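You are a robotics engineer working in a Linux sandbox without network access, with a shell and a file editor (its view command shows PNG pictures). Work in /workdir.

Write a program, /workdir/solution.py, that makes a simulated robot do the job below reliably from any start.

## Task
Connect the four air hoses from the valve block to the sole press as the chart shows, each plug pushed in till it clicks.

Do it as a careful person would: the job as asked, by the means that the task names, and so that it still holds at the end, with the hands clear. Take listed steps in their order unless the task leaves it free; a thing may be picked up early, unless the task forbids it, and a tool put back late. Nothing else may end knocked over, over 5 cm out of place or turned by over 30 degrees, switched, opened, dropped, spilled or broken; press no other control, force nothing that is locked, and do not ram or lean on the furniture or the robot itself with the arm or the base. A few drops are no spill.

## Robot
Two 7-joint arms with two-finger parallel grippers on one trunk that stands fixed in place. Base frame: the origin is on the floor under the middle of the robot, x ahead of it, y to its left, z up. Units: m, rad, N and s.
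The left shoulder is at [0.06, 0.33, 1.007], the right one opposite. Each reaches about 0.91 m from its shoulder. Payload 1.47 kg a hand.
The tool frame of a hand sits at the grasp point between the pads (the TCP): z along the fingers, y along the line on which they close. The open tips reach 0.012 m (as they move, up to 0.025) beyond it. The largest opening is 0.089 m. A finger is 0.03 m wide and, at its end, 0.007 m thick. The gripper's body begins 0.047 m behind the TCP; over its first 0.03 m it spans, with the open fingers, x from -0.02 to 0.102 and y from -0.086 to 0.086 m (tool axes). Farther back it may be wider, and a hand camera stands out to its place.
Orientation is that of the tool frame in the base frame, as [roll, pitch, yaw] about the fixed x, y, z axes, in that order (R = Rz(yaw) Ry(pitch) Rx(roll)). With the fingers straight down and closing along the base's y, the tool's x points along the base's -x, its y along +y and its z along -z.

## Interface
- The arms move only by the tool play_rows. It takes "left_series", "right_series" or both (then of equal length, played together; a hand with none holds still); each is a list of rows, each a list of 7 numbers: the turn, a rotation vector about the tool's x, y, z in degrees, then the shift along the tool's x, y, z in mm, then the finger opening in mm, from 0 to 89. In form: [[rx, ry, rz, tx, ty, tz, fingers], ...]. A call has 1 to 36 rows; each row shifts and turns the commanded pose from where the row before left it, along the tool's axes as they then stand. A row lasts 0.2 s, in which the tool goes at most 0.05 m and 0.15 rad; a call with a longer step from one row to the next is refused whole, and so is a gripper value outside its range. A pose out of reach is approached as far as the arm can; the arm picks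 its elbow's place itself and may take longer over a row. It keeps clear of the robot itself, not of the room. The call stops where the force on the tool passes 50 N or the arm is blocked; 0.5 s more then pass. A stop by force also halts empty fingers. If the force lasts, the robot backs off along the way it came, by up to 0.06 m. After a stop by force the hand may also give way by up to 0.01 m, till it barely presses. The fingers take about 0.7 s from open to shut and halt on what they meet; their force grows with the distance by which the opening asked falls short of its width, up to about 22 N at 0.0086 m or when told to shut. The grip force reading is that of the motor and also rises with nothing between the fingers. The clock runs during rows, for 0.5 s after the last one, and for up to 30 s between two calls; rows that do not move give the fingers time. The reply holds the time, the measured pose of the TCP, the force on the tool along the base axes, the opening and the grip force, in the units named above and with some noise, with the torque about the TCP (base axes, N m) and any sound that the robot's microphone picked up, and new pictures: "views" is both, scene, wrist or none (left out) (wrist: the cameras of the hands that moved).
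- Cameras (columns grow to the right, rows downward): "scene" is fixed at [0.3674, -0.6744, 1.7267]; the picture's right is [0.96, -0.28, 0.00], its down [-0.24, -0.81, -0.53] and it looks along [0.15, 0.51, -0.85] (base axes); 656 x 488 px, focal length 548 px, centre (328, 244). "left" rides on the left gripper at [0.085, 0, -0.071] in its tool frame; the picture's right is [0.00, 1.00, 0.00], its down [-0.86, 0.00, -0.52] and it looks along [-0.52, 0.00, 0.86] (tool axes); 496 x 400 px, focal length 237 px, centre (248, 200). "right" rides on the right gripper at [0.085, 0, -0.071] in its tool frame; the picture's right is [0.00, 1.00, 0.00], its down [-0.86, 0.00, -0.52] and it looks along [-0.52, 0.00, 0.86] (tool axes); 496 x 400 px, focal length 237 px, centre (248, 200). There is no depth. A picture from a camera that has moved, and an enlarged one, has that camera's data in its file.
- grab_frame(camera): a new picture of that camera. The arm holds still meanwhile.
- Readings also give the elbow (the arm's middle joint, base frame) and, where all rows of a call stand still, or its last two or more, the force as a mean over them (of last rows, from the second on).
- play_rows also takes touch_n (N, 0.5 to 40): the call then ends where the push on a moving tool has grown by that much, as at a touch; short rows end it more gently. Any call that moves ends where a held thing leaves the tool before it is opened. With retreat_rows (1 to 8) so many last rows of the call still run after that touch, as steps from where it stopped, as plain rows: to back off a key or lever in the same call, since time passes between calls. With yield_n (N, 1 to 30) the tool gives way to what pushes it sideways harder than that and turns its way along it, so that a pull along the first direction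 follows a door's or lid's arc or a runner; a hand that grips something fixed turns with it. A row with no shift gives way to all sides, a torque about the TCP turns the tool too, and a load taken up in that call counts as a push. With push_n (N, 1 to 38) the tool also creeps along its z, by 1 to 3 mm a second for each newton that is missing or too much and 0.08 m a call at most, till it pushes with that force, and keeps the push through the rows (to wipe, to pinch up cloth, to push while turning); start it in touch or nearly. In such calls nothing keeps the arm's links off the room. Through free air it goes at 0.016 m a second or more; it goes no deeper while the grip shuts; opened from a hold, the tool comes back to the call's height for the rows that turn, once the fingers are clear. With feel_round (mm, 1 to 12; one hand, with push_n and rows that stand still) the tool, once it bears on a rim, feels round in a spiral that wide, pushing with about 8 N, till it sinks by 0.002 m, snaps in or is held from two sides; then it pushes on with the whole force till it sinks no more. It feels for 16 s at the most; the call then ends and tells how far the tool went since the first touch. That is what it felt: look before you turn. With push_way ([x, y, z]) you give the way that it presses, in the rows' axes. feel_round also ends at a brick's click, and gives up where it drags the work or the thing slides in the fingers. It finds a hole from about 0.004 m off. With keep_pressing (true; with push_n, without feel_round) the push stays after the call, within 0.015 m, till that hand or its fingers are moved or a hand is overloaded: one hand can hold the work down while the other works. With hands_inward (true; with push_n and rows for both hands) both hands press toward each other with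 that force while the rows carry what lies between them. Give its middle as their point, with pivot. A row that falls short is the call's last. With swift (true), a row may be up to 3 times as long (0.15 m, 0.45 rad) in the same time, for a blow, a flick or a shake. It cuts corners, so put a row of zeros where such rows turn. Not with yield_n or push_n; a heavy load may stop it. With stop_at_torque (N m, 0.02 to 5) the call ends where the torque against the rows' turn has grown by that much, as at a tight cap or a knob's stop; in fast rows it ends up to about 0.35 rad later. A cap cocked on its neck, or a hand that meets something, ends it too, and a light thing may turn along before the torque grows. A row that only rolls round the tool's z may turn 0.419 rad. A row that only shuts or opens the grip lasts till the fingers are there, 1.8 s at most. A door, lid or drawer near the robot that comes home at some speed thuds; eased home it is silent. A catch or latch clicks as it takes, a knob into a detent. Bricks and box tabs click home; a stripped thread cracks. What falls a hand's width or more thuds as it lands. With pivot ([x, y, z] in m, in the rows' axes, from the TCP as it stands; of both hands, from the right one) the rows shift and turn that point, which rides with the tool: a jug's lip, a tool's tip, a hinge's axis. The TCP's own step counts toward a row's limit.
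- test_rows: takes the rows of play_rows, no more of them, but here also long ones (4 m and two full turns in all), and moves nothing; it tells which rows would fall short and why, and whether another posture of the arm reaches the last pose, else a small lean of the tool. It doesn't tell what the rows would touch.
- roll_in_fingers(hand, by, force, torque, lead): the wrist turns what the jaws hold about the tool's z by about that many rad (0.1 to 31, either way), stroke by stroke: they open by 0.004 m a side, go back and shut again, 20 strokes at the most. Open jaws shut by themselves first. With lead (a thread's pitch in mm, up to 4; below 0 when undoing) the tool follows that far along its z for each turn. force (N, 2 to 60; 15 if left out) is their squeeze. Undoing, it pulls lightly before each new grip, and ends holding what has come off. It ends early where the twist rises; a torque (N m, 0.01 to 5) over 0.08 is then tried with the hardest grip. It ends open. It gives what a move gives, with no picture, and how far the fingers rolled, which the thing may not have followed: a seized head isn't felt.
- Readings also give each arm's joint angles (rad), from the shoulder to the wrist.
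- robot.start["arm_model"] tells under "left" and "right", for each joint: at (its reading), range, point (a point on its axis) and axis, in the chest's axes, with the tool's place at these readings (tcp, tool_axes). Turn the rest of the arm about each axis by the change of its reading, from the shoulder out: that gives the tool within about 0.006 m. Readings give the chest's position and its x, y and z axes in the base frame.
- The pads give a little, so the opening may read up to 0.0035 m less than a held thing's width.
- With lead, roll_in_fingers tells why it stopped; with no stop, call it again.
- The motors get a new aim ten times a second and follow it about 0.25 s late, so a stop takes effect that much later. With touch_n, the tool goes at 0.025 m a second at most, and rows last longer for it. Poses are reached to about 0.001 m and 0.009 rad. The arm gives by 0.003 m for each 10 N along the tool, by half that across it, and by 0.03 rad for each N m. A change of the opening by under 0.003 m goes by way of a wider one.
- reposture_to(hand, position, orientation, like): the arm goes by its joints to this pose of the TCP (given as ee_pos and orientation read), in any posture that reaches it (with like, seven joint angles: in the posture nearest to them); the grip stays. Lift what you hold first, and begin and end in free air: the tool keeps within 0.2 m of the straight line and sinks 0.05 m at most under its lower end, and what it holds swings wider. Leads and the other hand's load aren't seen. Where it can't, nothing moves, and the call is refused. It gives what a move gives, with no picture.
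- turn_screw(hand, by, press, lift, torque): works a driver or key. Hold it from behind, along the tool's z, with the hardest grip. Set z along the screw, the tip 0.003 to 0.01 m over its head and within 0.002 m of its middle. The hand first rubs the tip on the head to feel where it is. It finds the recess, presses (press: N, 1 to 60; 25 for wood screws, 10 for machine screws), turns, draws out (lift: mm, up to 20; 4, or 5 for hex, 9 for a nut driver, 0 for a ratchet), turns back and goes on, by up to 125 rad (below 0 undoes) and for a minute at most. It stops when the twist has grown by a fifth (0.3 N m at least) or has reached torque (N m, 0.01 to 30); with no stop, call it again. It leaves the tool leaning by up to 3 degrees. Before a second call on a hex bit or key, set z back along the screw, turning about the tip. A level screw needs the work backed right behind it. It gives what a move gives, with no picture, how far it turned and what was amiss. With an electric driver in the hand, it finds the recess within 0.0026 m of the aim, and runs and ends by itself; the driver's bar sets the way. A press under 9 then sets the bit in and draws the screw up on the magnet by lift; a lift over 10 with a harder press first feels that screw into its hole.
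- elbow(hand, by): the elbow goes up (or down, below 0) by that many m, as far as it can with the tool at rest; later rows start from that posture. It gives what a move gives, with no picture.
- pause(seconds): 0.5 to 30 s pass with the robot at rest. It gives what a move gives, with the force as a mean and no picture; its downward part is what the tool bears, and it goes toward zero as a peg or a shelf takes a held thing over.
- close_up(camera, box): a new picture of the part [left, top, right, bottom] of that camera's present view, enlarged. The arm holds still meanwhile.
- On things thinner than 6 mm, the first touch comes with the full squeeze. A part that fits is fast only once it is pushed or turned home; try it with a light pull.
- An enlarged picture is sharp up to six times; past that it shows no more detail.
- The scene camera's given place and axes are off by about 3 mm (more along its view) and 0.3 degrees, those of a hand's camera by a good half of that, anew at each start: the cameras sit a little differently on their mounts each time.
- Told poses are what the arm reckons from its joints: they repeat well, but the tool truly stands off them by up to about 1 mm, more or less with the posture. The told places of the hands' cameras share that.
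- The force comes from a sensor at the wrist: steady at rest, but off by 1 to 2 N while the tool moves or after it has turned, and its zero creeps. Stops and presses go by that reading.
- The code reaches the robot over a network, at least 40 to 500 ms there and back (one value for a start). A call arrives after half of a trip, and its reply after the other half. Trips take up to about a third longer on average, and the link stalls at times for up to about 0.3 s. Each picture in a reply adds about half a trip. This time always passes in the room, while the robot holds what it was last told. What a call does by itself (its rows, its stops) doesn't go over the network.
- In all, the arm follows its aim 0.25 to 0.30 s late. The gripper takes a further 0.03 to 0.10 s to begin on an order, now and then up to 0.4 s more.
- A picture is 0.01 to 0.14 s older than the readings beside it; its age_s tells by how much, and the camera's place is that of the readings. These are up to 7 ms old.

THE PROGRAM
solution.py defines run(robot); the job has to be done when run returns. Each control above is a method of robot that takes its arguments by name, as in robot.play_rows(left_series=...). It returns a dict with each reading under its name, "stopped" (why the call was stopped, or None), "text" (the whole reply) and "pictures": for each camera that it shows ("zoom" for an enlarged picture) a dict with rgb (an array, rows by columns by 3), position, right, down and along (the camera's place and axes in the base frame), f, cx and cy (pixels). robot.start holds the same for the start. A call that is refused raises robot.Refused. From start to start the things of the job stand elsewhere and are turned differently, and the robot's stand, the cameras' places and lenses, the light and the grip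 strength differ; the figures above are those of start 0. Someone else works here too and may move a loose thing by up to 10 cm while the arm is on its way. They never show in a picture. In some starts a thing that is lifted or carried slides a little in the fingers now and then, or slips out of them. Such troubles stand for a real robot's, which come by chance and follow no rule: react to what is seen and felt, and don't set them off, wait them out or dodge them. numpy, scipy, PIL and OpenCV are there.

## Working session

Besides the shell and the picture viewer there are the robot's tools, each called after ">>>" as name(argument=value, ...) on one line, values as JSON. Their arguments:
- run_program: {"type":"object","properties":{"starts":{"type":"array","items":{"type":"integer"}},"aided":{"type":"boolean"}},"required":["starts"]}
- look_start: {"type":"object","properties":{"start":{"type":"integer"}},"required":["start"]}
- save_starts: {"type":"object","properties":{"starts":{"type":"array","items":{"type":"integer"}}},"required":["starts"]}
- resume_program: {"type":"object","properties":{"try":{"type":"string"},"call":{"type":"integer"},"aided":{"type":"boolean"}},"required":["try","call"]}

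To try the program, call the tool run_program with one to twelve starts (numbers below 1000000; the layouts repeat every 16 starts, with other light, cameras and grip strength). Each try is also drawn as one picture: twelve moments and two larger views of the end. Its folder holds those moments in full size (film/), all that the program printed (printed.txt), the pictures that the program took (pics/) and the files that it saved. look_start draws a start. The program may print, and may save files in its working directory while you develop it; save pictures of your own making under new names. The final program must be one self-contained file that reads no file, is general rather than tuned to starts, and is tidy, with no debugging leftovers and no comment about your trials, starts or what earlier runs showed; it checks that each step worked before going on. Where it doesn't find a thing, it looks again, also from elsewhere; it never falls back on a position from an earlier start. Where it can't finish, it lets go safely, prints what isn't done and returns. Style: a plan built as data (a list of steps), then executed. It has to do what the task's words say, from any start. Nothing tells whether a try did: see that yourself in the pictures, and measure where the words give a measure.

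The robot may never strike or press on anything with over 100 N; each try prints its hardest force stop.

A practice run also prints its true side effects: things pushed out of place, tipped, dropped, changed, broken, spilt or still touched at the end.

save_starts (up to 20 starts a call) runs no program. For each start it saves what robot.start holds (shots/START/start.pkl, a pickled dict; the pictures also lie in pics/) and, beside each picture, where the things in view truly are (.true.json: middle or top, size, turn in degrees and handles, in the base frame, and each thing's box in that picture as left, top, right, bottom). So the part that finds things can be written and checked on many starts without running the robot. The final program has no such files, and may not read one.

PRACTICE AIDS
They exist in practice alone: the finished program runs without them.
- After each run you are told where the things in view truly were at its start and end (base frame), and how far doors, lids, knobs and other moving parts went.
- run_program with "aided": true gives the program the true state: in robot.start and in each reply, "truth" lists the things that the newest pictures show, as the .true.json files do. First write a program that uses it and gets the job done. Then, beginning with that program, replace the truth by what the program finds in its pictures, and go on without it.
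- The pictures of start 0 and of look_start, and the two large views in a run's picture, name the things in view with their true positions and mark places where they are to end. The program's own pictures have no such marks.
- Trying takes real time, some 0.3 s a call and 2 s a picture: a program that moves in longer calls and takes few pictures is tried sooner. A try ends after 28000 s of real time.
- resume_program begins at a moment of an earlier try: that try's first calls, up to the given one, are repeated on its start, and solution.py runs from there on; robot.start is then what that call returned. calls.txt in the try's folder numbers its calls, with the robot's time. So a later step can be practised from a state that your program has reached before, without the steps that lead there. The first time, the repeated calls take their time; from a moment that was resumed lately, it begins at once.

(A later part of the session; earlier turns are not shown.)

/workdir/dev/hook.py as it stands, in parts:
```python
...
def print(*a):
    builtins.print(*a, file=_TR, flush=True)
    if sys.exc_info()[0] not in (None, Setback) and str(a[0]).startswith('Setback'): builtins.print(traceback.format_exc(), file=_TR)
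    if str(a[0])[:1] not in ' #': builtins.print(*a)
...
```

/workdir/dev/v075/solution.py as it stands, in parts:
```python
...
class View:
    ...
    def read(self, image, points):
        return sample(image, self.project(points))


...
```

>>> run_program(starts=[7032,7033,7034,7035,7036,7037,7038,7039,7040,7041,7042,7043])

```text
start 7032: the program ran to its end; ended at 735 s after 380 calls; force stops 0; side effects: none; picture: runs/075_start7032/film.png
truly, at the start (base frame, m): green air hose middle [0.449, -0.019, 0.743]; green hose plug middle [0.435, 0.248, 0.747], turned 0.0 degrees; green hose plug middle [0.465, -0.287, 0.747], turned 5.0 degrees; red air hose middle [0.559, 0.12, 0.743]; red hose plug middle [0.559, 0.317, 0.747], turned -143.0 degrees; red hose plug middle [0.561, -0.078, 0.747], turned -120.0 degrees; blue air hose middle [0.485, -0.142, 0.743]; blue hose plug middle [0.483, 0.156, 0.747], turned 171.0 degrees; blue hose plug middle [0.487, -0.44, 0.747], turned 171.0 degrees; yellow air hose middle [0.531, -0.22, 0.743]; yellow hose plug middle [0.538, -0.013, 0.747], turned -139.0 degrees; yellow hose plug middle [0.523, -0.428, 0.747], turned -152.0 degrees
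truly, at the end (base frame, m): green air hose middle [0.731, 0.027, 0.877]; green hose plug middle [0.654, 0.239, 0.811], turned -49.0 degrees; green hose plug middle [0.8, -0.19, 0.826], turned -160.0 degrees; red air hose middle [0.727, 0.098, 0.881]; red hose plug middle [0.654, 0.19, 0.81], turned -60.0 degrees; red hose plug middle [0.71, -0.017, 0.826], turned -146.0 degrees; blue air hose middle [0.645, -0.108, 0.842]; blue hose plug middle [0.654, 0.139, 0.811], turned 53.0 degrees; blue hose plug middle [0.714, -0.333, 0.826], turned -129.0 degrees; yellow air hose middle [0.626, -0.056, 0.843]; yellow hose plug middle [0.654, 0.09, 0.81], turned -79.0 degrees; yellow hose plug middle [0.62, -0.19, 0.826], turned -120.0 degrees
All four hoses are connected.

start 7033: the program ran to its end; ended at 791 s after 379 calls; force stops 0; side effects: none; picture: runs/075_start7033/film.png
truly, at the start (base frame, m): green air hose middle [0.42, 0.153, 0.743]; green hose plug middle [0.44, 0.415, 0.747], turned -4.0 degrees; green hose plug middle [0.382, -0.105, 0.747], turned 19.0 degrees; red air hose middle [0.502, 0.153, 0.743]; red hose plug middle [0.499, 0.35, 0.747], turned -142.0 degrees; red hose plug middle [0.507, -0.045, 0.747], turned -119.0 degrees; blue air hose middle [0.414, -0.13, 0.743]; blue hose plug middle [0.398, 0.162, 0.747], turned -126.0 degrees; blue hose plug middle [0.42, -0.426, 0.747], turned -159.0 degrees; yellow air hose middle [0.512, -0.22, 0.743]; yellow hose plug middle [0.465, -0.017, 0.747], turned -124.0 degrees; yellow hose plug middle [0.558, -0.422, 0.747], turned -137.0 degrees
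truly, at the end (base frame, m): green air hose middle [0.68, 0.076, 0.883]; green hose plug middle [0.604, 0.289, 0.81], turned -50.0 degrees; green hose plug middle [0.75, -0.14, 0.826], turned -160.0 degrees; red air hose middle [0.674, 0.141, 0.89]; red hose plug middle [0.604, 0.24, 0.811], turned -50.0 degrees; red hose plug middle [0.66, 0.033, 0.826], turned 171.0 degrees; blue air hose middle [0.588, -0.06, 0.856]; blue hose plug middle [0.604, 0.188, 0.811], turned 47.0 degrees; blue hose plug middle [0.663, -0.283, 0.828], turned -127.0 degrees; yellow air hose middle [0.6, 0.002, 0.899]; yellow hose plug middle [0.604, 0.14, 0.811], turned -81.0 degrees; yellow hose plug middle [0.57, -0.14, 0.826], turned -120.0 degrees
All four hoses are connected.

start 7034: the program ran to its end; ended at 841 s after 460 calls; force stops 0; side effects: none; picture: runs/075_start7034/film.png
truly, at the start (base frame, m): green air hose middle [0.511, -0.036, 0.744]; green hose plug middle [0.488, 0.231, 0.747], turned 97.0 degrees; green hose plug middle [0.553, -0.3, 0.747], turned 27.0 degrees; red air hose middle [0.584, 0.066, 0.743]; red hose plug middle [0.601, 0.263, 0.747], turned -148.0 degrees; red hose plug middle [0.569, -0.131, 0.747], turned -125.0 degrees; blue air hose middle [0.531, -0.255, 0.745]; blue hose plug middle [0.47, 0.036, 0.747], turned 178.0 degrees; blue hose plug middle [0.586, -0.546, 0.747], turned 37.0 degrees; yellow air hose middle [0.53, -0.254, 0.749]; yellow hose plug middle [0.526, -0.048, 0.747], turned 179.0 degrees; yellow hose plug middle [0.557, -0.46, 0.747], turned 7.0 degrees
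truly, at the end (base frame, m): green air hose middle [0.706, -0.029, 0.866]; green hose plug middle [0.654, 0.189, 0.81], turned 69.0 degrees; green hose plug middle [0.8, -0.24, 0.826], turned 51.0 degrees; red air hose middle [0.675, 0.041, 0.881]; red hose plug middle [0.654, 0.14, 0.81], turned -70.0 degrees; red hose plug middle [0.71, -0.067, 0.826], turned -160.0 degrees; blue air hose middle [0.673, -0.149, 0.865]; blue hose plug middle [0.654, 0.09, 0.81], turned -139.0 degrees; blue hose plug middle [0.714, -0.383, 0.826], turned -79.0 degrees; yellow air hose middle [0.67, -0.105, 0.859]; yellow hose plug middle [0.654, 0.04, 0.81], turned 110.0 degrees; yellow hose plug middle [0.62, -0.24, 0.827], turned -1.0 degrees
Setback: the right fingers shut on nothing.
All four hoses are connected.

start 7035: the program ran to its end; ended at 763 s after 421 calls; force stops 0; side effects: none; picture: runs/075_start7035/film.png
truly, at the start (base frame, m): green air hose middle [0.564, 0.076, 0.743]; green hose plug middle [0.576, 0.343, 0.747], turned -6.0 degrees; green hose plug middle [0.553, -0.192, 0.747], turned -1.0 degrees; red air hose middle [0.535, 0.198, 0.743]; red hose plug middle [0.526, 0.396, 0.747], turned -140.0 degrees; red hose plug middle [0.546, 0.001, 0.747], turned -121.0 degrees; blue air hose middle [0.476, -0.07, 0.743]; blue hose plug middle [0.497, 0.227, 0.747], turned 167.0 degrees; blue hose plug middle [0.455, -0.367, 0.747], turned 167.0 degrees; yellow air hose middle [0.534, -0.193, 0.743]; yellow hose plug middle [0.507, 0.013, 0.747], turned -130.0 degrees; yellow hose plug middle [0.56, -0.399, 0.747], turned -145.0 degrees
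truly, at the end (base frame, m): green air hose middle [0.732, 0.129, 0.871]; green hose plug middle [0.654, 0.34, 0.81], turned 79.0 degrees; green hose plug middle [0.8, -0.09, 0.826], turned -148.0 degrees; red air hose middle [0.723, 0.19, 0.856]; red hose plug middle [0.654, 0.29, 0.81], turned -78.0 degrees; red hose plug middle [0.71, 0.083, 0.826], turned -140.0 degrees; blue air hose middle [0.645, -0.008, 0.84]; blue hose plug middle [0.654, 0.239, 0.81], turned 9.0 degrees; blue hose plug middle [0.714, -0.233, 0.826], turned -130.0 degrees; yellow air hose middle [0.674, 0.049, 0.879]; yellow hose plug middle [0.654, 0.19, 0.81], turned -70.0 degrees; yellow hose plug middle [0.62, -0.09, 0.826], turned -109.0 degrees
All four hoses are connected.

start 7036: the program ran to its end; ended at 1105 s after 583 calls; force stops 0; side effects: none; picture: runs/075_start7036/film.png
truly, at the start (base frame, m): green air hose middle [0.441, 0.008, 0.744]; green hose plug middle [0.469, 0.272, 0.747], turned -41.0 degrees; green hose plug middle [0.358, -0.242, 0.747], turned -92.0 degrees; red air hose middle [0.546, 0.305, 0.743]; red hose plug middle [0.578, 0.5, 0.747], turned -152.0 degrees; red hose plug middle [0.515, 0.109, 0.747], turned -130.0 degrees; blue air hose middle [0.424, -0.047, 0.743]; blue hose plug middle [0.438, 0.249, 0.747], turned 178.0 degrees; blue hose plug middle [0.412, -0.341, 0.747], turned 161.0 degrees; yellow air hose middle [0.476, -0.118, 0.743]; yellow hose plug middle [0.474, 0.089, 0.747], turned -136.0 degrees; yellow hose plug middle [0.477, -0.326, 0.747], turned -150.0 degrees
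truly, at the end (base frame, m): green air hose middle [0.649, 0.117, 0.861]; green hose plug middle [0.604, 0.339, 0.81], turned 122.0 degrees; green hose plug middle [0.749, -0.089, 0.827], turned 153.0 degrees; red air hose middle [0.611, 0.192, 0.848]; red hose plug middle [0.604, 0.29, 0.81], turned -39.0 degrees; red hose plug middle [0.66, 0.083, 0.826], turned -70.0 degrees; blue air hose middle [0.594, -0.011, 0.84]; blue hose plug middle [0.604, 0.239, 0.811], turned 9.0 degrees; blue hose plug middle [0.663, -0.233, 0.827], turned -134.0 degrees; yellow air hose middle [0.618, 0.042, 0.875]; yellow hose plug middle [0.604, 0.19, 0.81], turned -57.0 degrees; yellow hose plug middle [0.57, -0.09, 0.826], turned -121.0 degrees
All four hoses are connected.

start 7037: the program ran to its end; ended at 1356 s after 650 calls; force stops 0; side effects: none; picture: runs/075_start7037/film.png
truly, at the start (base frame, m): green air hose middle [0.49, 0.058, 0.744]; green hose plug middle [0.47, 0.323, 0.747], turned -27.0 degrees; green hose plug middle [0.508, -0.207, 0.747], turned 125.0 degrees; red air hose middle [0.485, 0.326, 0.743]; red hose plug middle [0.457, 0.522, 0.747], turned -135.0 degrees; red hose plug middle [0.514, 0.13, 0.747], turned -124.0 degrees; blue air hose middle [0.441, 0.085, 0.743]; blue hose plug middle [0.434, 0.383, 0.747], turned 174.0 degrees; blue hose plug middle [0.447, -0.213, 0.747], turned 175.0 degrees; yellow air hose middle [0.521, -0.153, 0.743]; yellow hose plug middle [0.46, 0.042, 0.747], turned -126.0 degrees; yellow hose plug middle [0.552, -0.358, 0.747], turned -146.0 degrees
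truly, at the end (base frame, m): green air hose middle [0.654, 0.169, 0.859]; green hose plug middle [0.604, 0.39, 0.81], turned -90.0 degrees; green hose plug middle [0.75, -0.04, 0.826], turned -99.0 degrees; red air hose middle [0.601, 0.22, 0.841]; red hose plug middle [0.604, 0.339, 0.81], turned -41.0 degrees; red hose plug middle [0.66, 0.133, 0.826], turned -128.0 degrees; blue air hose middle [0.652, 0.047, 0.841]; blue hose plug middle [0.604, 0.29, 0.81], turned -40.0 degrees; blue hose plug middle [0.664, -0.183, 0.826], turned 170.0 degrees; yellow air hose middle [0.569, 0.096, 0.841]; yellow hose plug middle [0.605, 0.24, 0.81], turned -170.0 degrees; yellow hose plug middle [0.57, -0.04, 0.826], turned -116.0 degrees
Setback: the right fingers shut on nothing.
Setback: something is in the way of the left hand.
Setback: something is in the way of the left hand.
All four hoses are connected.

start 7038: the program ran to its end; ended at 1000 s after 569 calls; force stops 0; side effects: none; picture: runs/075_start7038/film.png
truly, at the start (base frame, m): green air hose middle [0.471, 0.012, 0.743]; green hose plug middle [0.473, 0.277, 0.747], turned 91.0 degrees; green hose plug middle [0.402, -0.238, 0.747], turned -29.0 degrees; red air hose middle [0.516, 0.065, 0.743]; red hose plug middle [0.526, 0.262, 0.747], turned -129.0 degrees; red hose plug middle [0.497, -0.131, 0.748], turned -103.0 degrees; blue air hose middle [0.504, -0.192, 0.744]; blue hose plug middle [0.491, 0.103, 0.748], turned -93.0 degrees; blue hose plug middle [0.528, -0.489, 0.747], turned -171.0 degrees; yellow air hose middle [0.5, -0.185, 0.745]; yellow hose plug middle [0.523, 0.018, 0.747], turned -4.0 degrees; yellow hose plug middle [0.498, -0.39, 0.747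], turned -143.0 degrees
truly, at the end (base frame, m): green air hose middle [0.683, -0.025, 0.878]; green hose plug middle [0.604, 0.189, 0.811], turned -61.0 degrees; green hose plug middle [0.749, -0.24, 0.827], turned -161.0 degrees; red air hose middle [0.663, 0.017, 0.868]; red hose plug middle [0.604, 0.14, 0.811], turned -59.0 degrees; red hose plug middle [0.66, -0.067, 0.826], turned -41.0 degrees; blue air hose middle [0.599, -0.159, 0.84]; blue hose plug middle [0.604, 0.089, 0.811], turned -11.0 degrees; blue hose plug middle [0.664, -0.383, 0.826], turned -134.0 degrees; yellow air hose middle [0.626, -0.104, 0.88]; yellow hose plug middle [0.604, 0.04, 0.81], turned -30.0 degrees; yellow hose plug middle [0.57, -0.24, 0.826], turned -131.0 degrees
Setback: the right fingers shut on nothing.
All four hoses are connected.

start 7039: the program ran to its end; ended at 814 s after 422 calls; force stops 0; side effects: none; picture: runs/075_start7039/film.png
truly, at the start (base frame, m): green air hose middle [0.4, 0.018, 0.743]; green hose plug middle [0.404, 0.285, 0.747], turned -4.0 degrees; green hose plug middle [0.398, -0.25, 0.747], turned 1.0 degrees; red air hose middle [0.495, 0.069, 0.743]; red hose plug middle [0.491, 0.267, 0.747], turned 99.0 degrees; red hose plug middle [0.496, -0.129, 0.747], turned 172.0 degrees; blue air hose middle [0.483, -0.151, 0.747]; blue hose plug middle [0.436, 0.142, 0.747], turned 171.0 degrees; blue hose plug middle [0.513, -0.446, 0.747], turned 116.0 degrees; yellow air hose middle [0.477, -0.211, 0.748]; yellow hose plug middle [0.478, -0.007, 0.748], turned -82.0 degrees; yellow hose plug middle [0.461, -0.417, 0.747], turned -168.0 degrees
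truly, at the end (base frame, m): green air hose middle [0.681, 0.027, 0.877]; green hose plug middle [0.604, 0.24, 0.81], turned -41.0 degrees; green hose plug middle [0.749, -0.19, 0.827], turned -159.0 degrees; red air hose middle [0.677, 0.089, 0.876]; red hose plug middle [0.604, 0.19, 0.81], turned -49.0 degrees; red hose plug middle [0.66, -0.017, 0.826], turned 150.0 degrees; blue air hose middle [0.597, -0.109, 0.841]; blue hose plug middle [0.604, 0.139, 0.81], turned -21.0 degrees; blue hose plug middle [0.664, -0.333, 0.826], turned -139.0 degrees; yellow air hose middle [0.577, -0.054, 0.836]; yellow hose plug middle [0.604, 0.09, 0.81], turned -100.0 degrees; yellow hose plug middle [0.57, -0.19, 0.826], turned -129.0 degrees
Setback: another hose lies against the yellow plug.
Setback: another hose lies against the yellow plug.
All four hoses are connected.

start 7040: the program ran to its end; ended at 836 s after 397 calls; force stops 0; side effects: none; picture: runs/075_start7040/film.png
truly, at the start (base frame, m): green air hose middle [0.513, 0.108, 0.743]; green hose plug middle [0.475, 0.364, 0.747], turned -6.0 degrees; green hose plug middle [0.55, -0.151, 0.747], turned -8.0 degrees; red air hose middle [0.566, 0.103, 0.743]; red hose plug middle [0.566, 0.3, 0.747], turned -139.0 degrees; red hose plug middle [0.565, -0.095, 0.747], turned -127.0 degrees; blue air hose middle [0.48, 0.001, 0.743]; blue hose plug middle [0.534, 0.293, 0.747], turned 176.0 degrees; blue hose plug middle [0.456, -0.293, 0.747], turned 148.0 degrees; yellow air hose middle [0.523, -0.271, 0.743]; yellow hose plug middle [0.506, -0.064, 0.747], turned -132.0 degrees; yellow hose plug middle [0.539, -0.479, 0.747], turned -146.0 degrees
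truly, at the end (base frame, m): green air hose middle [0.733, 0.027, 0.868]; green hose plug middle [0.654, 0.239, 0.81], turned -10.0 degrees; green hose plug middle [0.8, -0.19, 0.826], turned 140.0 degrees; red air hose middle [0.721, 0.086, 0.853]; red hose plug middle [0.654, 0.19, 0.81], turned -60.0 degrees; red hose plug middle [0.71, -0.017, 0.826], turned -150.0 degrees; blue air hose middle [0.702, -0.101, 0.847]; blue hose plug middle [0.654, 0.14, 0.81], turned -60.0 degrees; blue hose plug middle [0.714, -0.333, 0.826], turned -150.0 degrees; yellow air hose middle [0.673, -0.051, 0.852]; yellow hose plug middle [0.654, 0.09, 0.81], turned -80.0 degrees; yellow hose plug middle [0.62, -0.19, 0.826], turned -120.0 degrees
All four hoses are connected.

start 7041: the program ran to its end; ended at 672 s after 358 calls; force stops 0; side effects: none; picture: runs/075_start7041/film.png
truly, at the start (base frame, m): green air hose middle [0.45, -0.089, 0.743]; green hose plug middle [0.449, 0.178, 0.747], turned -3.0 degrees; green hose plug middle [0.454, -0.357, 0.747], turned 2.0 degrees; red air hose middle [0.55, 0.031, 0.743]; red hose plug middle [0.551, 0.229, 0.747], turned -143.0 degrees; red hose plug middle [0.55, -0.167, 0.747], turned -121.0 degrees; blue air hose middle [0.471, -0.182, 0.743]; blue hose plug middle [0.488, 0.115, 0.747], turned 167.0 degrees; blue hose plug middle [0.454, -0.48, 0.747], turned 168.0 degrees; yellow air hose middle [0.511, -0.204, 0.743]; yellow hose plug middle [0.51, 0.003, 0.747], turned -137.0 degrees; yellow hose plug middle [0.511, -0.412, 0.747], turned -150.0 degrees
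truly, at the end (base frame, m): green air hose middle [0.733, -0.022, 0.865]; green hose plug middle [0.654, 0.189, 0.81], turned 61.0 degrees; green hose plug middle [0.8, -0.24, 0.826], turned -160.0 degrees; red air hose middle [0.673, 0.024, 0.854]; red hose plug middle [0.654, 0.14, 0.81], turned -50.0 degrees; red hose plug middle [0.71, -0.067, 0.826], turned -150.0 degrees; blue air hose middle [0.645, -0.156, 0.837]; blue hose plug middle [0.654, 0.089, 0.811], turned 49.0 degrees; blue hose plug middle [0.714, -0.382, 0.827], turned -139.0 degrees; yellow air hose middle [0.676, -0.096, 0.867]; yellow hose plug middle [0.654, 0.04, 0.81], turned -29.0 degrees; yellow hose plug middle [0.62, -0.24, 0.826], turned -130.0 degrees
All four hoses are connected.

start 7042: the program ran to its end; ended at 1080 s after 556 calls; force stops 0; side effects: none; picture: runs/075_start7042/film.png
truly, at the start (base frame, m): green air hose middle [0.374, 0.172, 0.744]; green hose plug middle [0.416, 0.435, 0.747], turned -149.0 degrees; green hose plug middle [0.33, -0.09, 0.747], turned 24.0 degrees; red air hose middle [0.466, 0.222, 0.743]; red hose plug middle [0.464, 0.42, 0.747], turned -142.0 degrees; red hose plug middle [0.469, 0.025, 0.747], turned -120.0 degrees; blue air hose middle [0.379, -0.053, 0.743]; blue hose plug middle [0.407, 0.241, 0.748], turned -105.0 degrees; blue hose plug middle [0.371, -0.351, 0.747], turned -170.0 degrees; yellow air hose middle [0.414, -0.218, 0.743]; yellow hose plug middle [0.403, -0.011, 0.747], turned -134.0 degrees; yellow hose plug middle [0.424, -0.426, 0.747], turned -147.0 degrees
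truly, at the end (base frame, m): green air hose middle [0.609, 0.12, 0.861]; green hose plug middle [0.554, 0.339, 0.81], turned -31.0 degrees; green hose plug middle [0.7, -0.09, 0.826], turned 140.0 degrees; red air hose middle [0.542, 0.175, 0.872]; red hose plug middle [0.554, 0.29, 0.81], turned -40.0 degrees; red hose plug middle [0.61, 0.083, 0.826], turned -130.0 degrees; blue air hose middle [0.551, -0.008, 0.838]; blue hose plug middle [0.554, 0.239, 0.81], turned -51.0 degrees; blue hose plug middle [0.614, -0.232, 0.827], turned -138.0 degrees; yellow air hose middle [0.506, 0.036, 0.86]; yellow hose plug middle [0.554, 0.189, 0.811], turned -19.0 degrees; yellow hose plug middle [0.52, -0.09, 0.827], turned -80.0 degrees
Setback: the green hose is caught.
All four hoses are connected.

start 7043: the program ran to its end; ended at 985 s after 511 calls; force stops 0; side effects: none; picture: runs/075_start7043/film.png
truly, at the start (base frame, m): green air hose middle [0.5, 0.262, 0.747]; green hose plug middle [0.458, 0.513, 0.747], turned 1.0 degrees; green hose plug middle [0.411, 0.11, 0.747], turned 83.0 degrees; red air hose middle [0.567, 0.292, 0.743]; red hose plug middle [0.566, 0.49, 0.747], turned -147.0 degrees; red hose plug middle [0.567, 0.094, 0.747], turned -146.0 degrees; blue air hose middle [0.479, 0.117, 0.743]; blue hose plug middle [0.509, 0.412, 0.748], turned -102.0 degrees; blue hose plug middle [0.455, -0.18, 0.747], turned 175.0 degrees; yellow air hose middle [0.574, 0.025, 0.743]; yellow hose plug middle [0.579, 0.233, 0.747], turned -148.0 degrees; yellow hose plug middle [0.569, -0.183, 0.747], turned -157.0 degrees
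truly, at the end (base frame, m): green air hose middle [0.701, 0.17, 0.859]; green hose plug middle [0.654, 0.389, 0.811], turned 150.0 degrees; green hose plug middle [0.799, -0.04, 0.826], turned -30.0 degrees; red air hose middle [0.641, 0.223, 0.86]; red hose plug middle [0.654, 0.34, 0.81], turned -50.0 degrees; red hose plug middle [0.71, 0.133, 0.826], turned -130.0 degrees; blue air hose middle [0.644, 0.042, 0.834]; blue hose plug middle [0.654, 0.289, 0.811], turned -32.0 degrees; blue hose plug middle [0.714, -0.182, 0.827], turned 173.0 degrees; yellow air hose middle [0.62, 0.093, 0.834]; yellow hose plug middle [0.654, 0.24, 0.81], turned -70.0 degrees; yellow hose plug middle [0.62, -0.04, 0.826], turned -109.0 degrees
Setback: there is no room for the hand at the green plug.
Setback: there is no room for the hand at the green plug.
All four hoses are connected.
```

```bash
cd /workdir && md5sum solution.py && wc -l solution.py && python -c "import ast;ast.parse(open('solution.py').read());print('ok')" && ls runs | tail -15 && grep -nE "open\(|pickle|np\.load|imread|imwrite|truth" solution.py | head; cat runs/075_start7033/printed.txt | tail -30; ls runs/075_start7033 runs/075_start7033/pics | tail -40
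```

```text
3831dc5b7301d90b72029f8e8e6365a3  solution.py
1790 solution.py
ok
071_start7027
072_start7027
074_start7027
075_start7032
075_start7033
075_start7034
075_start7035
075_start7036
075_start7037
075_start7038
075_start7039
075_start7040
075_start7041
075_start7042
075_start7043
All four hoses are connected.
400_zoom.json
400_zoom.png
401_zoom.json
401_zoom.png
402_zoom.json
402_zoom.png
403_zoom.json
403_zoom.png
406_zoom.json
406_zoom.png
407_zoom.json
407_zoom.png
408_zoom.json
408_zoom.png
409_zoom.json
409_zoom.png
412_zoom.json
412_zoom.png
413_zoom.json
413_zoom.png
414_zoom.json
414_zoom.png
415_zoom.json
415_zoom.png
417_zoom.json
417_zoom.png
418_zoom.json
418_zoom.png
419_zoom.json
419_zoom.png
420_zoom.json
420_zoom.png
422_zoom.json
422_zoom.png
423_zoom.json
423_zoom.png
424_zoom.json
424_zoom.png
425_zoom.json
425_zoom.png
```

View /workdir/runs/075_start7033/film.png

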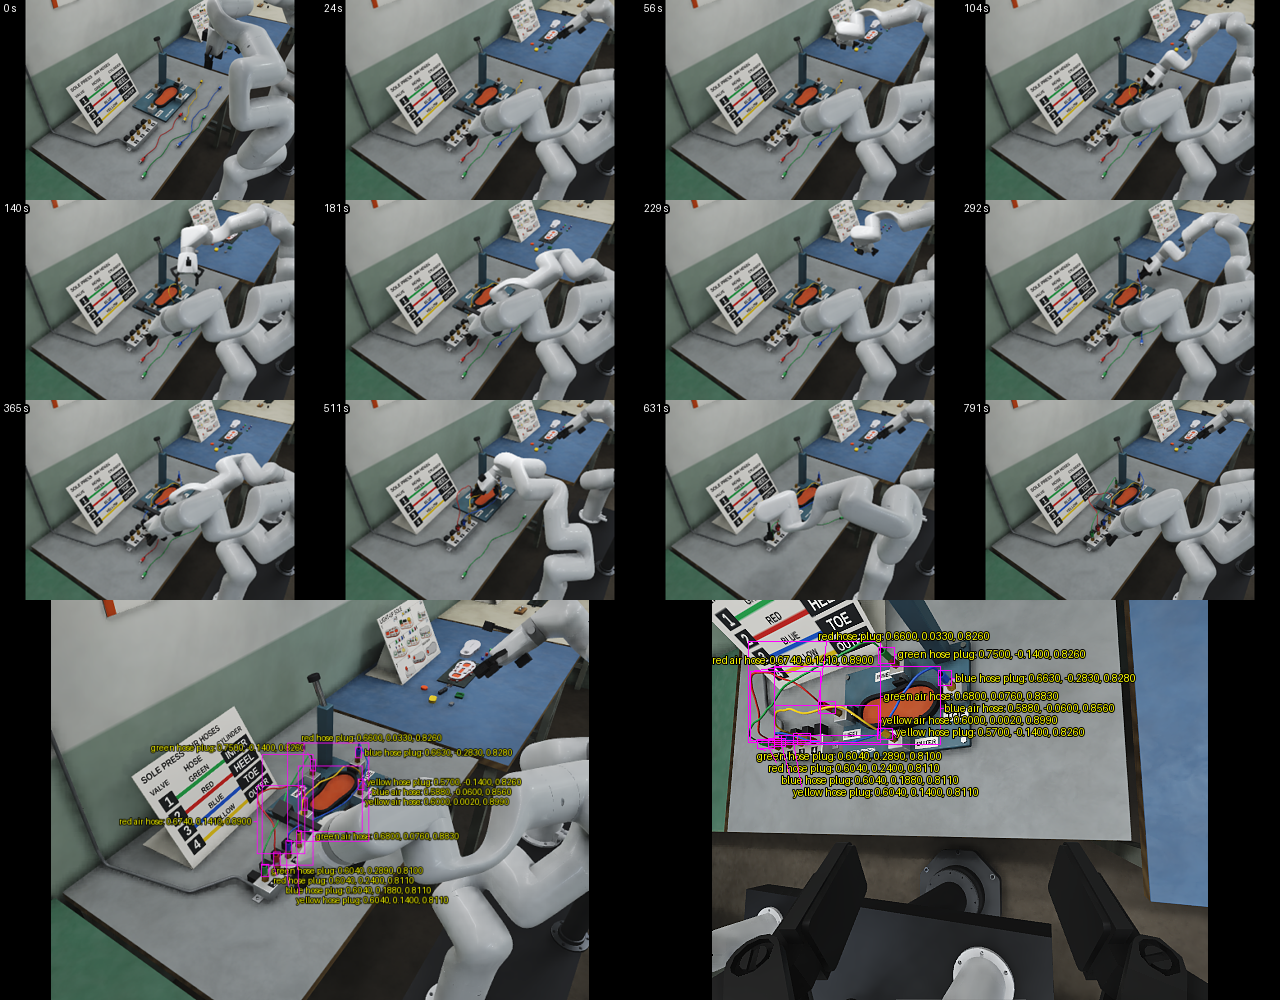

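```bash
cd /workdir && ls runs/075_start7033; grep -niE "click|snap|thud" runs/075_start7033/calls.txt | cut -c1-260 | head -30; tail -45 runs/075_start7033/calls.txt | cut -c1-200; cat dev/multi.py | head -40; python dev/multi.py 075_7033:400-425
```

```text
calls.txt
film
film.png
pics
printed.txt
solution.py
332 698.3 s play_rows
333 699.8 s play_rows
334 701.4 s play_rows
335 702.9 s play_rows
336 704.5 s play_rows
337 706.0 s play_rows
338 707.6 s play_rows
339 709.1 s play_rows
340 710.6 s play_rows
341 712.6 s play_rows
342 714.1 s play_rows
343 715.7 s play_rows
344 717.4 s play_rows
345 722.6 s play_rows
346 726.0 s play_rows
347 734.9 s play_rows
348 737.0 s play_rows
349 742.2 s reposture_to
350 747.3 s reposture_to
351 747.7 s close_up
352 748.3 s close_up
353 748.8 s close_up
354 749.4 s close_up
355 753.9 s reposture_to
356 758.4 s reposture_to
357 758.8 s close_up
358 759.4 s close_up
359 760.0 s close_up
360 760.5 s close_up
361 766.8 s reposture_to
362 767.1 s close_up
363 767.7 s close_up
364 768.3 s close_up
365 768.9 s close_up
366 775.6 s reposture_to
367 776.0 s close_up
368 776.6 s close_up
369 777.3 s close_up
370 777.8 s close_up
371 784.6 s reposture_to
372 785.0 s close_up
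373 785.5 s close_up
374 786.1 s close_up
375 786.7 s close_up
376 790.6 s reposture_to
"""multi.py RUN:n,n-m RUN:... [cols=4] [s=.8] : montage over several runs"""
import sys,glob
sys.path.insert(0,'/workdir/dev')
from t_vis import *
opt=dict(a.split('=') for a in sys.argv[1:] if '=' in a)
ims=[]
for a in sys.argv[1:]:
    if '=' in a: continue
    r,sel=a.split(':'); run='/workdir/runs/'+r.replace('_','_start') if 'start' not in r else '/workdir/runs/'+r
    P=pics(run)
    for s in sel.split(','):
        if s.endswith('+'): ns=[min(n for n in P if n>=int(s[:-1]))]
        elif s.endswith('<'): ns=[max(n for n in P if n<=int(s[:-1]))]
        else:
            lo,_,hi=s.partition('-'); ns=[n for n in sorted(P) if int(lo)<=n<=int(hi or lo)]
        for n in ns:
            im=(255*(cv2.imread(P[n])/255.)**float(opt.get('g',.8))).astype(np.uint8); t='%s:%d'%(r.split('_')[1],n)
            cv2.putText(im,t,(4,22),0,.8,(0,0,0),4);cv2.putText(im,t,(4,22),0,.8,(0,255,255),2); ims.append(cv2.resize(im,(496,400)))
c=int(opt.get('cols',4));ims+=[ims[0]*0]*(-len(ims)%c)
m=np.vstack([np.hstack(ims[i:i+c]) for i in range(0,len(ims),c)]);s=float(opt.get('s',.8))
cv2.imwrite('/tmp/m.png',cv2.resize(m,None,fx=s,fy=s,interpolation=cv2.INTER_AREA))Traceback (most recent call last):
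  File "/workdir/dev/multi.py", line 19, in <module>
    c=int(opt.get('cols',4));ims+=[ims[0]*0]*(-len(ims)%c)
                                   ~~~^^^
IndexError: list index out of range
```

```bash
cd /workdir && grep -nE "^def |^class |    def " solution.py | sed -n 1,200p; grep -n "click" solution.py
```

```text
60:class Setback(Exception):
64:def known_median(values):
69:def best_first(choices):
76:def length(v):
80:def unit(v):
85:def turn(vector):
89:def turn_vector(matrix):
93:def heading(v):
97:def toward(angle):
101:def wrap(angle):
105:def axes_from(z, near_x):
111:def compose(a, b):
115:def inverse(a):
119:def shifted(a, by):
123:def placed(a, points):
127:def between(a, b, part):
132:def subdivide(start, goals, step=0.025, swing=0.1):
143:def nearest(poses, pose):
149:def looking(eye, target, high=0.0):
165:class View:
168:    def __init__(self, shot, gains=1.0, offset=(0, 0, 0)):
179:    def project(self, points):
183:    def shows(self, points, border=0):
187:    def ray(self, pixels):
191:    def on_level(self, pixels, level):
195:    def grain(self, point):
199:    def tint(self, name):
209:    def mask(self, name):
215:    def cover(self, names, spread):
218:    def read(self, image, points):
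222:def sample(image, pixels):
229:def blobs(mask, least=1):
241:def grey_gains(rgb):
253:def finger_corner(bright, near, side):
271:def mount_offset(views):
289:def spot_fixture(view, fixture, bench):
312:def socket_mouth(view, near, reach):
331:def measure_fixture(view, fixture, rough):
340:    def pose(x):
350:def print_pattern(ink):
361:def read_labels(cells, words):
384:def read_chart(view):
413:def spot_plugs(view, colour, level):
429:        def mean(image, stations, sides):
447:def is_new(plug, known):
451:def lies_alike(plug, other, within):
455:def room_beside(view, plug, colours):
464:def trace_hose(views, colour, level):
485:def hose_handles(points, anchor):
504:def edge(first, last, inner=None, count=7):
512:def join(edges):
516:def plug_outline(eye, held=False):
541:def socket_outline(eye):
558:def trace_edges(view, colour, pose, edges, reach):
587:def fit_shape(views, colour, outline, guess, doubt, reaches, cover=None):
595:    def pose(x):
598:    def misses(x, view, edges, pixels, normal, _):
621:def other_hoses(view, colour):
625:def fit_plug(view, colour, guess, held=False):
643:def collar_gap(view, colour, socket):
656:def foot_rise(view, socket):
668:def bare_share(view, socket):
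681:class Arm:
684:    def __init__(self, robot, name):
699:    def reading(self, what):
703:    def pose(self):
707:    def joints(self):
711:    def force(self):
715:    def holding(self):
719:    def empty(self):
724:    def forward(self, joints):
734:    def solve(self, goal, joints, rounds=40):
746:    def strain(self, joints):
752:    def follow(self, joints, poses):
761:    def drawn_in(self, goal):
767:    def postures(self, goal):
783:    def rows(self, poses):
788:    def reaches(self, poses):
795:    def move(self, *goals, step=0.025, swing=0.1, still=0, touch=None, **options):
812:    def settle(self, goal):
820:    def grip(self, opening):
824:    def reposture(self, joints):
841:    def look(self, target=None, span=None):
883:def grasp_for(plug, lean, depth=GRIP_DEPTH):
891:def lookout_for(arm, grasp):
896:def descents(arm, grasp):
903:def held_at(lean, depth):
909:def seat_for(socket, held, side):
915:def backed_off(seat):
919:def in_pads(held):
924:def grip_depth(held):
929:def carry_path(start, end, yaw, arch, via=()):
944:class Bench:
947:    def __init__(self, valves, press):
955:    def gap(self, points):
967:    def hose_gap(self, points):
975:    def hand_gaps(self, poses):
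981:    def finger_gap(self, poses, opening):
987:    def arm_gap(self, arm, track):
994:    def leeway(self, grasp, opening=GRIP_OPENING):
999:    def free_grasp(self, plug, lean, shifts, least=0.001):
1007:    def can_seat(self, seat, held):
1012:    def needs_tow(self, plug):
1016:    def is_loose(self, tail):
1019:    def detour(self, start, socket, tail):
1032:    def seats(self, held, port, tail):
1045:    def carries(self, grasp, held, port, tail):
1065:    def routes(self, arm, descent, lean, carries):
1078:    def best_routes(self, arms, plug, port, tail):
1092:    def returns(self, arms, port, tail):
1103:    def rests(self, plug, tail, lead, clutter):
1122:    def removals(self, arms, plug, rests, shifts):
1148:    def strokes(self, arms, plug):
1175:class Job:
1178:    def __init__(self, robot):
1189:    def nearest_arms(self, point):
1192:    def travel(self, arm, postures):
1200:    def is_low(self, arm):
1203:    def rise(self, arm, *poses):
1213:    def unhook(self, arm, pull):
1221:    def withdraw(self, arm):
1238:    def park(self, *arms):
1252:    def camera_at(self, eye, target):
1263:    def look_from(self, eye, target, span):
1269:    def survey(self):
1288:    def calibrate(self, arm):
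1301:    def find_fixture(self, fixture, views):
1313:    def loose_plugs(self, view, colour, level):
1321:    def loose_ends(self, colour):
1324:    def lying_beside(self, colour):
1327:    def with_room(self, view, colour, plug):
1330:    def bench_views(self, near, closely):
1339:    def find_plugs(self, colour, closely=False):
1356:    def examine(self, colour, rough, eye):
1366:    def measure_plug(self, view, colour, guess, rises=(0, 0.02, -0.02)):
1378:    def inspect(self):
1406:    def plan(self, rows):
1412:    def ends_for(self, step, plugs):
1422:    def precedence(self, step):
1436:    def approach(self, colour, plug, route, shifts):
1450:    def grasp(self, colour, plug, route, shifts):
1458:    def pinch(self, arm, grasp, deeper):
1477:    def measure_held(self, arm, colour, held, view):
1482:    def carry(self, arm, colour, poses):
1495:    def lay_down(self, arm, poses):
1504:    def set_out(self, routes):
1508:    def clutter(self, colour):
1516:    def lay_aside(self, step, plug, tail, shifts=BODY_SHIFTS, apart=0):
1531:    def lift_by_neck(self, step, plug, tail):
1534:    def tow(self, step, plug, tail):
1543:    def rake(self, step, plug, tail):
1562:    def draw_out(self, step, plug, tail):
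1593:    def line_up(self, arm, step, held, side, entry):
1616:    def push(self, arm, seat, hardest=HARDEST_PUSH):
1635:    def push_home(self, arm, colour, socket, held, side):
1652:    def insert(self, arm, step, held, side):
1667:    def plug_in(self, step, plug, tail):
1698:    def press_again(self, step):
1724:    def insert_anew(self, arm, step, held, side):
1734:    def connect(self, step, closely):
1749:    def attempt(self, action, *details):
1759:    def execute(self, steps):
1782:def run(robot):
1617:        """Push the plug down to its stop, giving way to side forces; tells whether it clicked."""
1665:        raise Setback(f"the {step.colour} plug didn't click into {step.port}")
1725:        """Lift a plug that has worked loose off its socket, and push it in till it clicks."""
```

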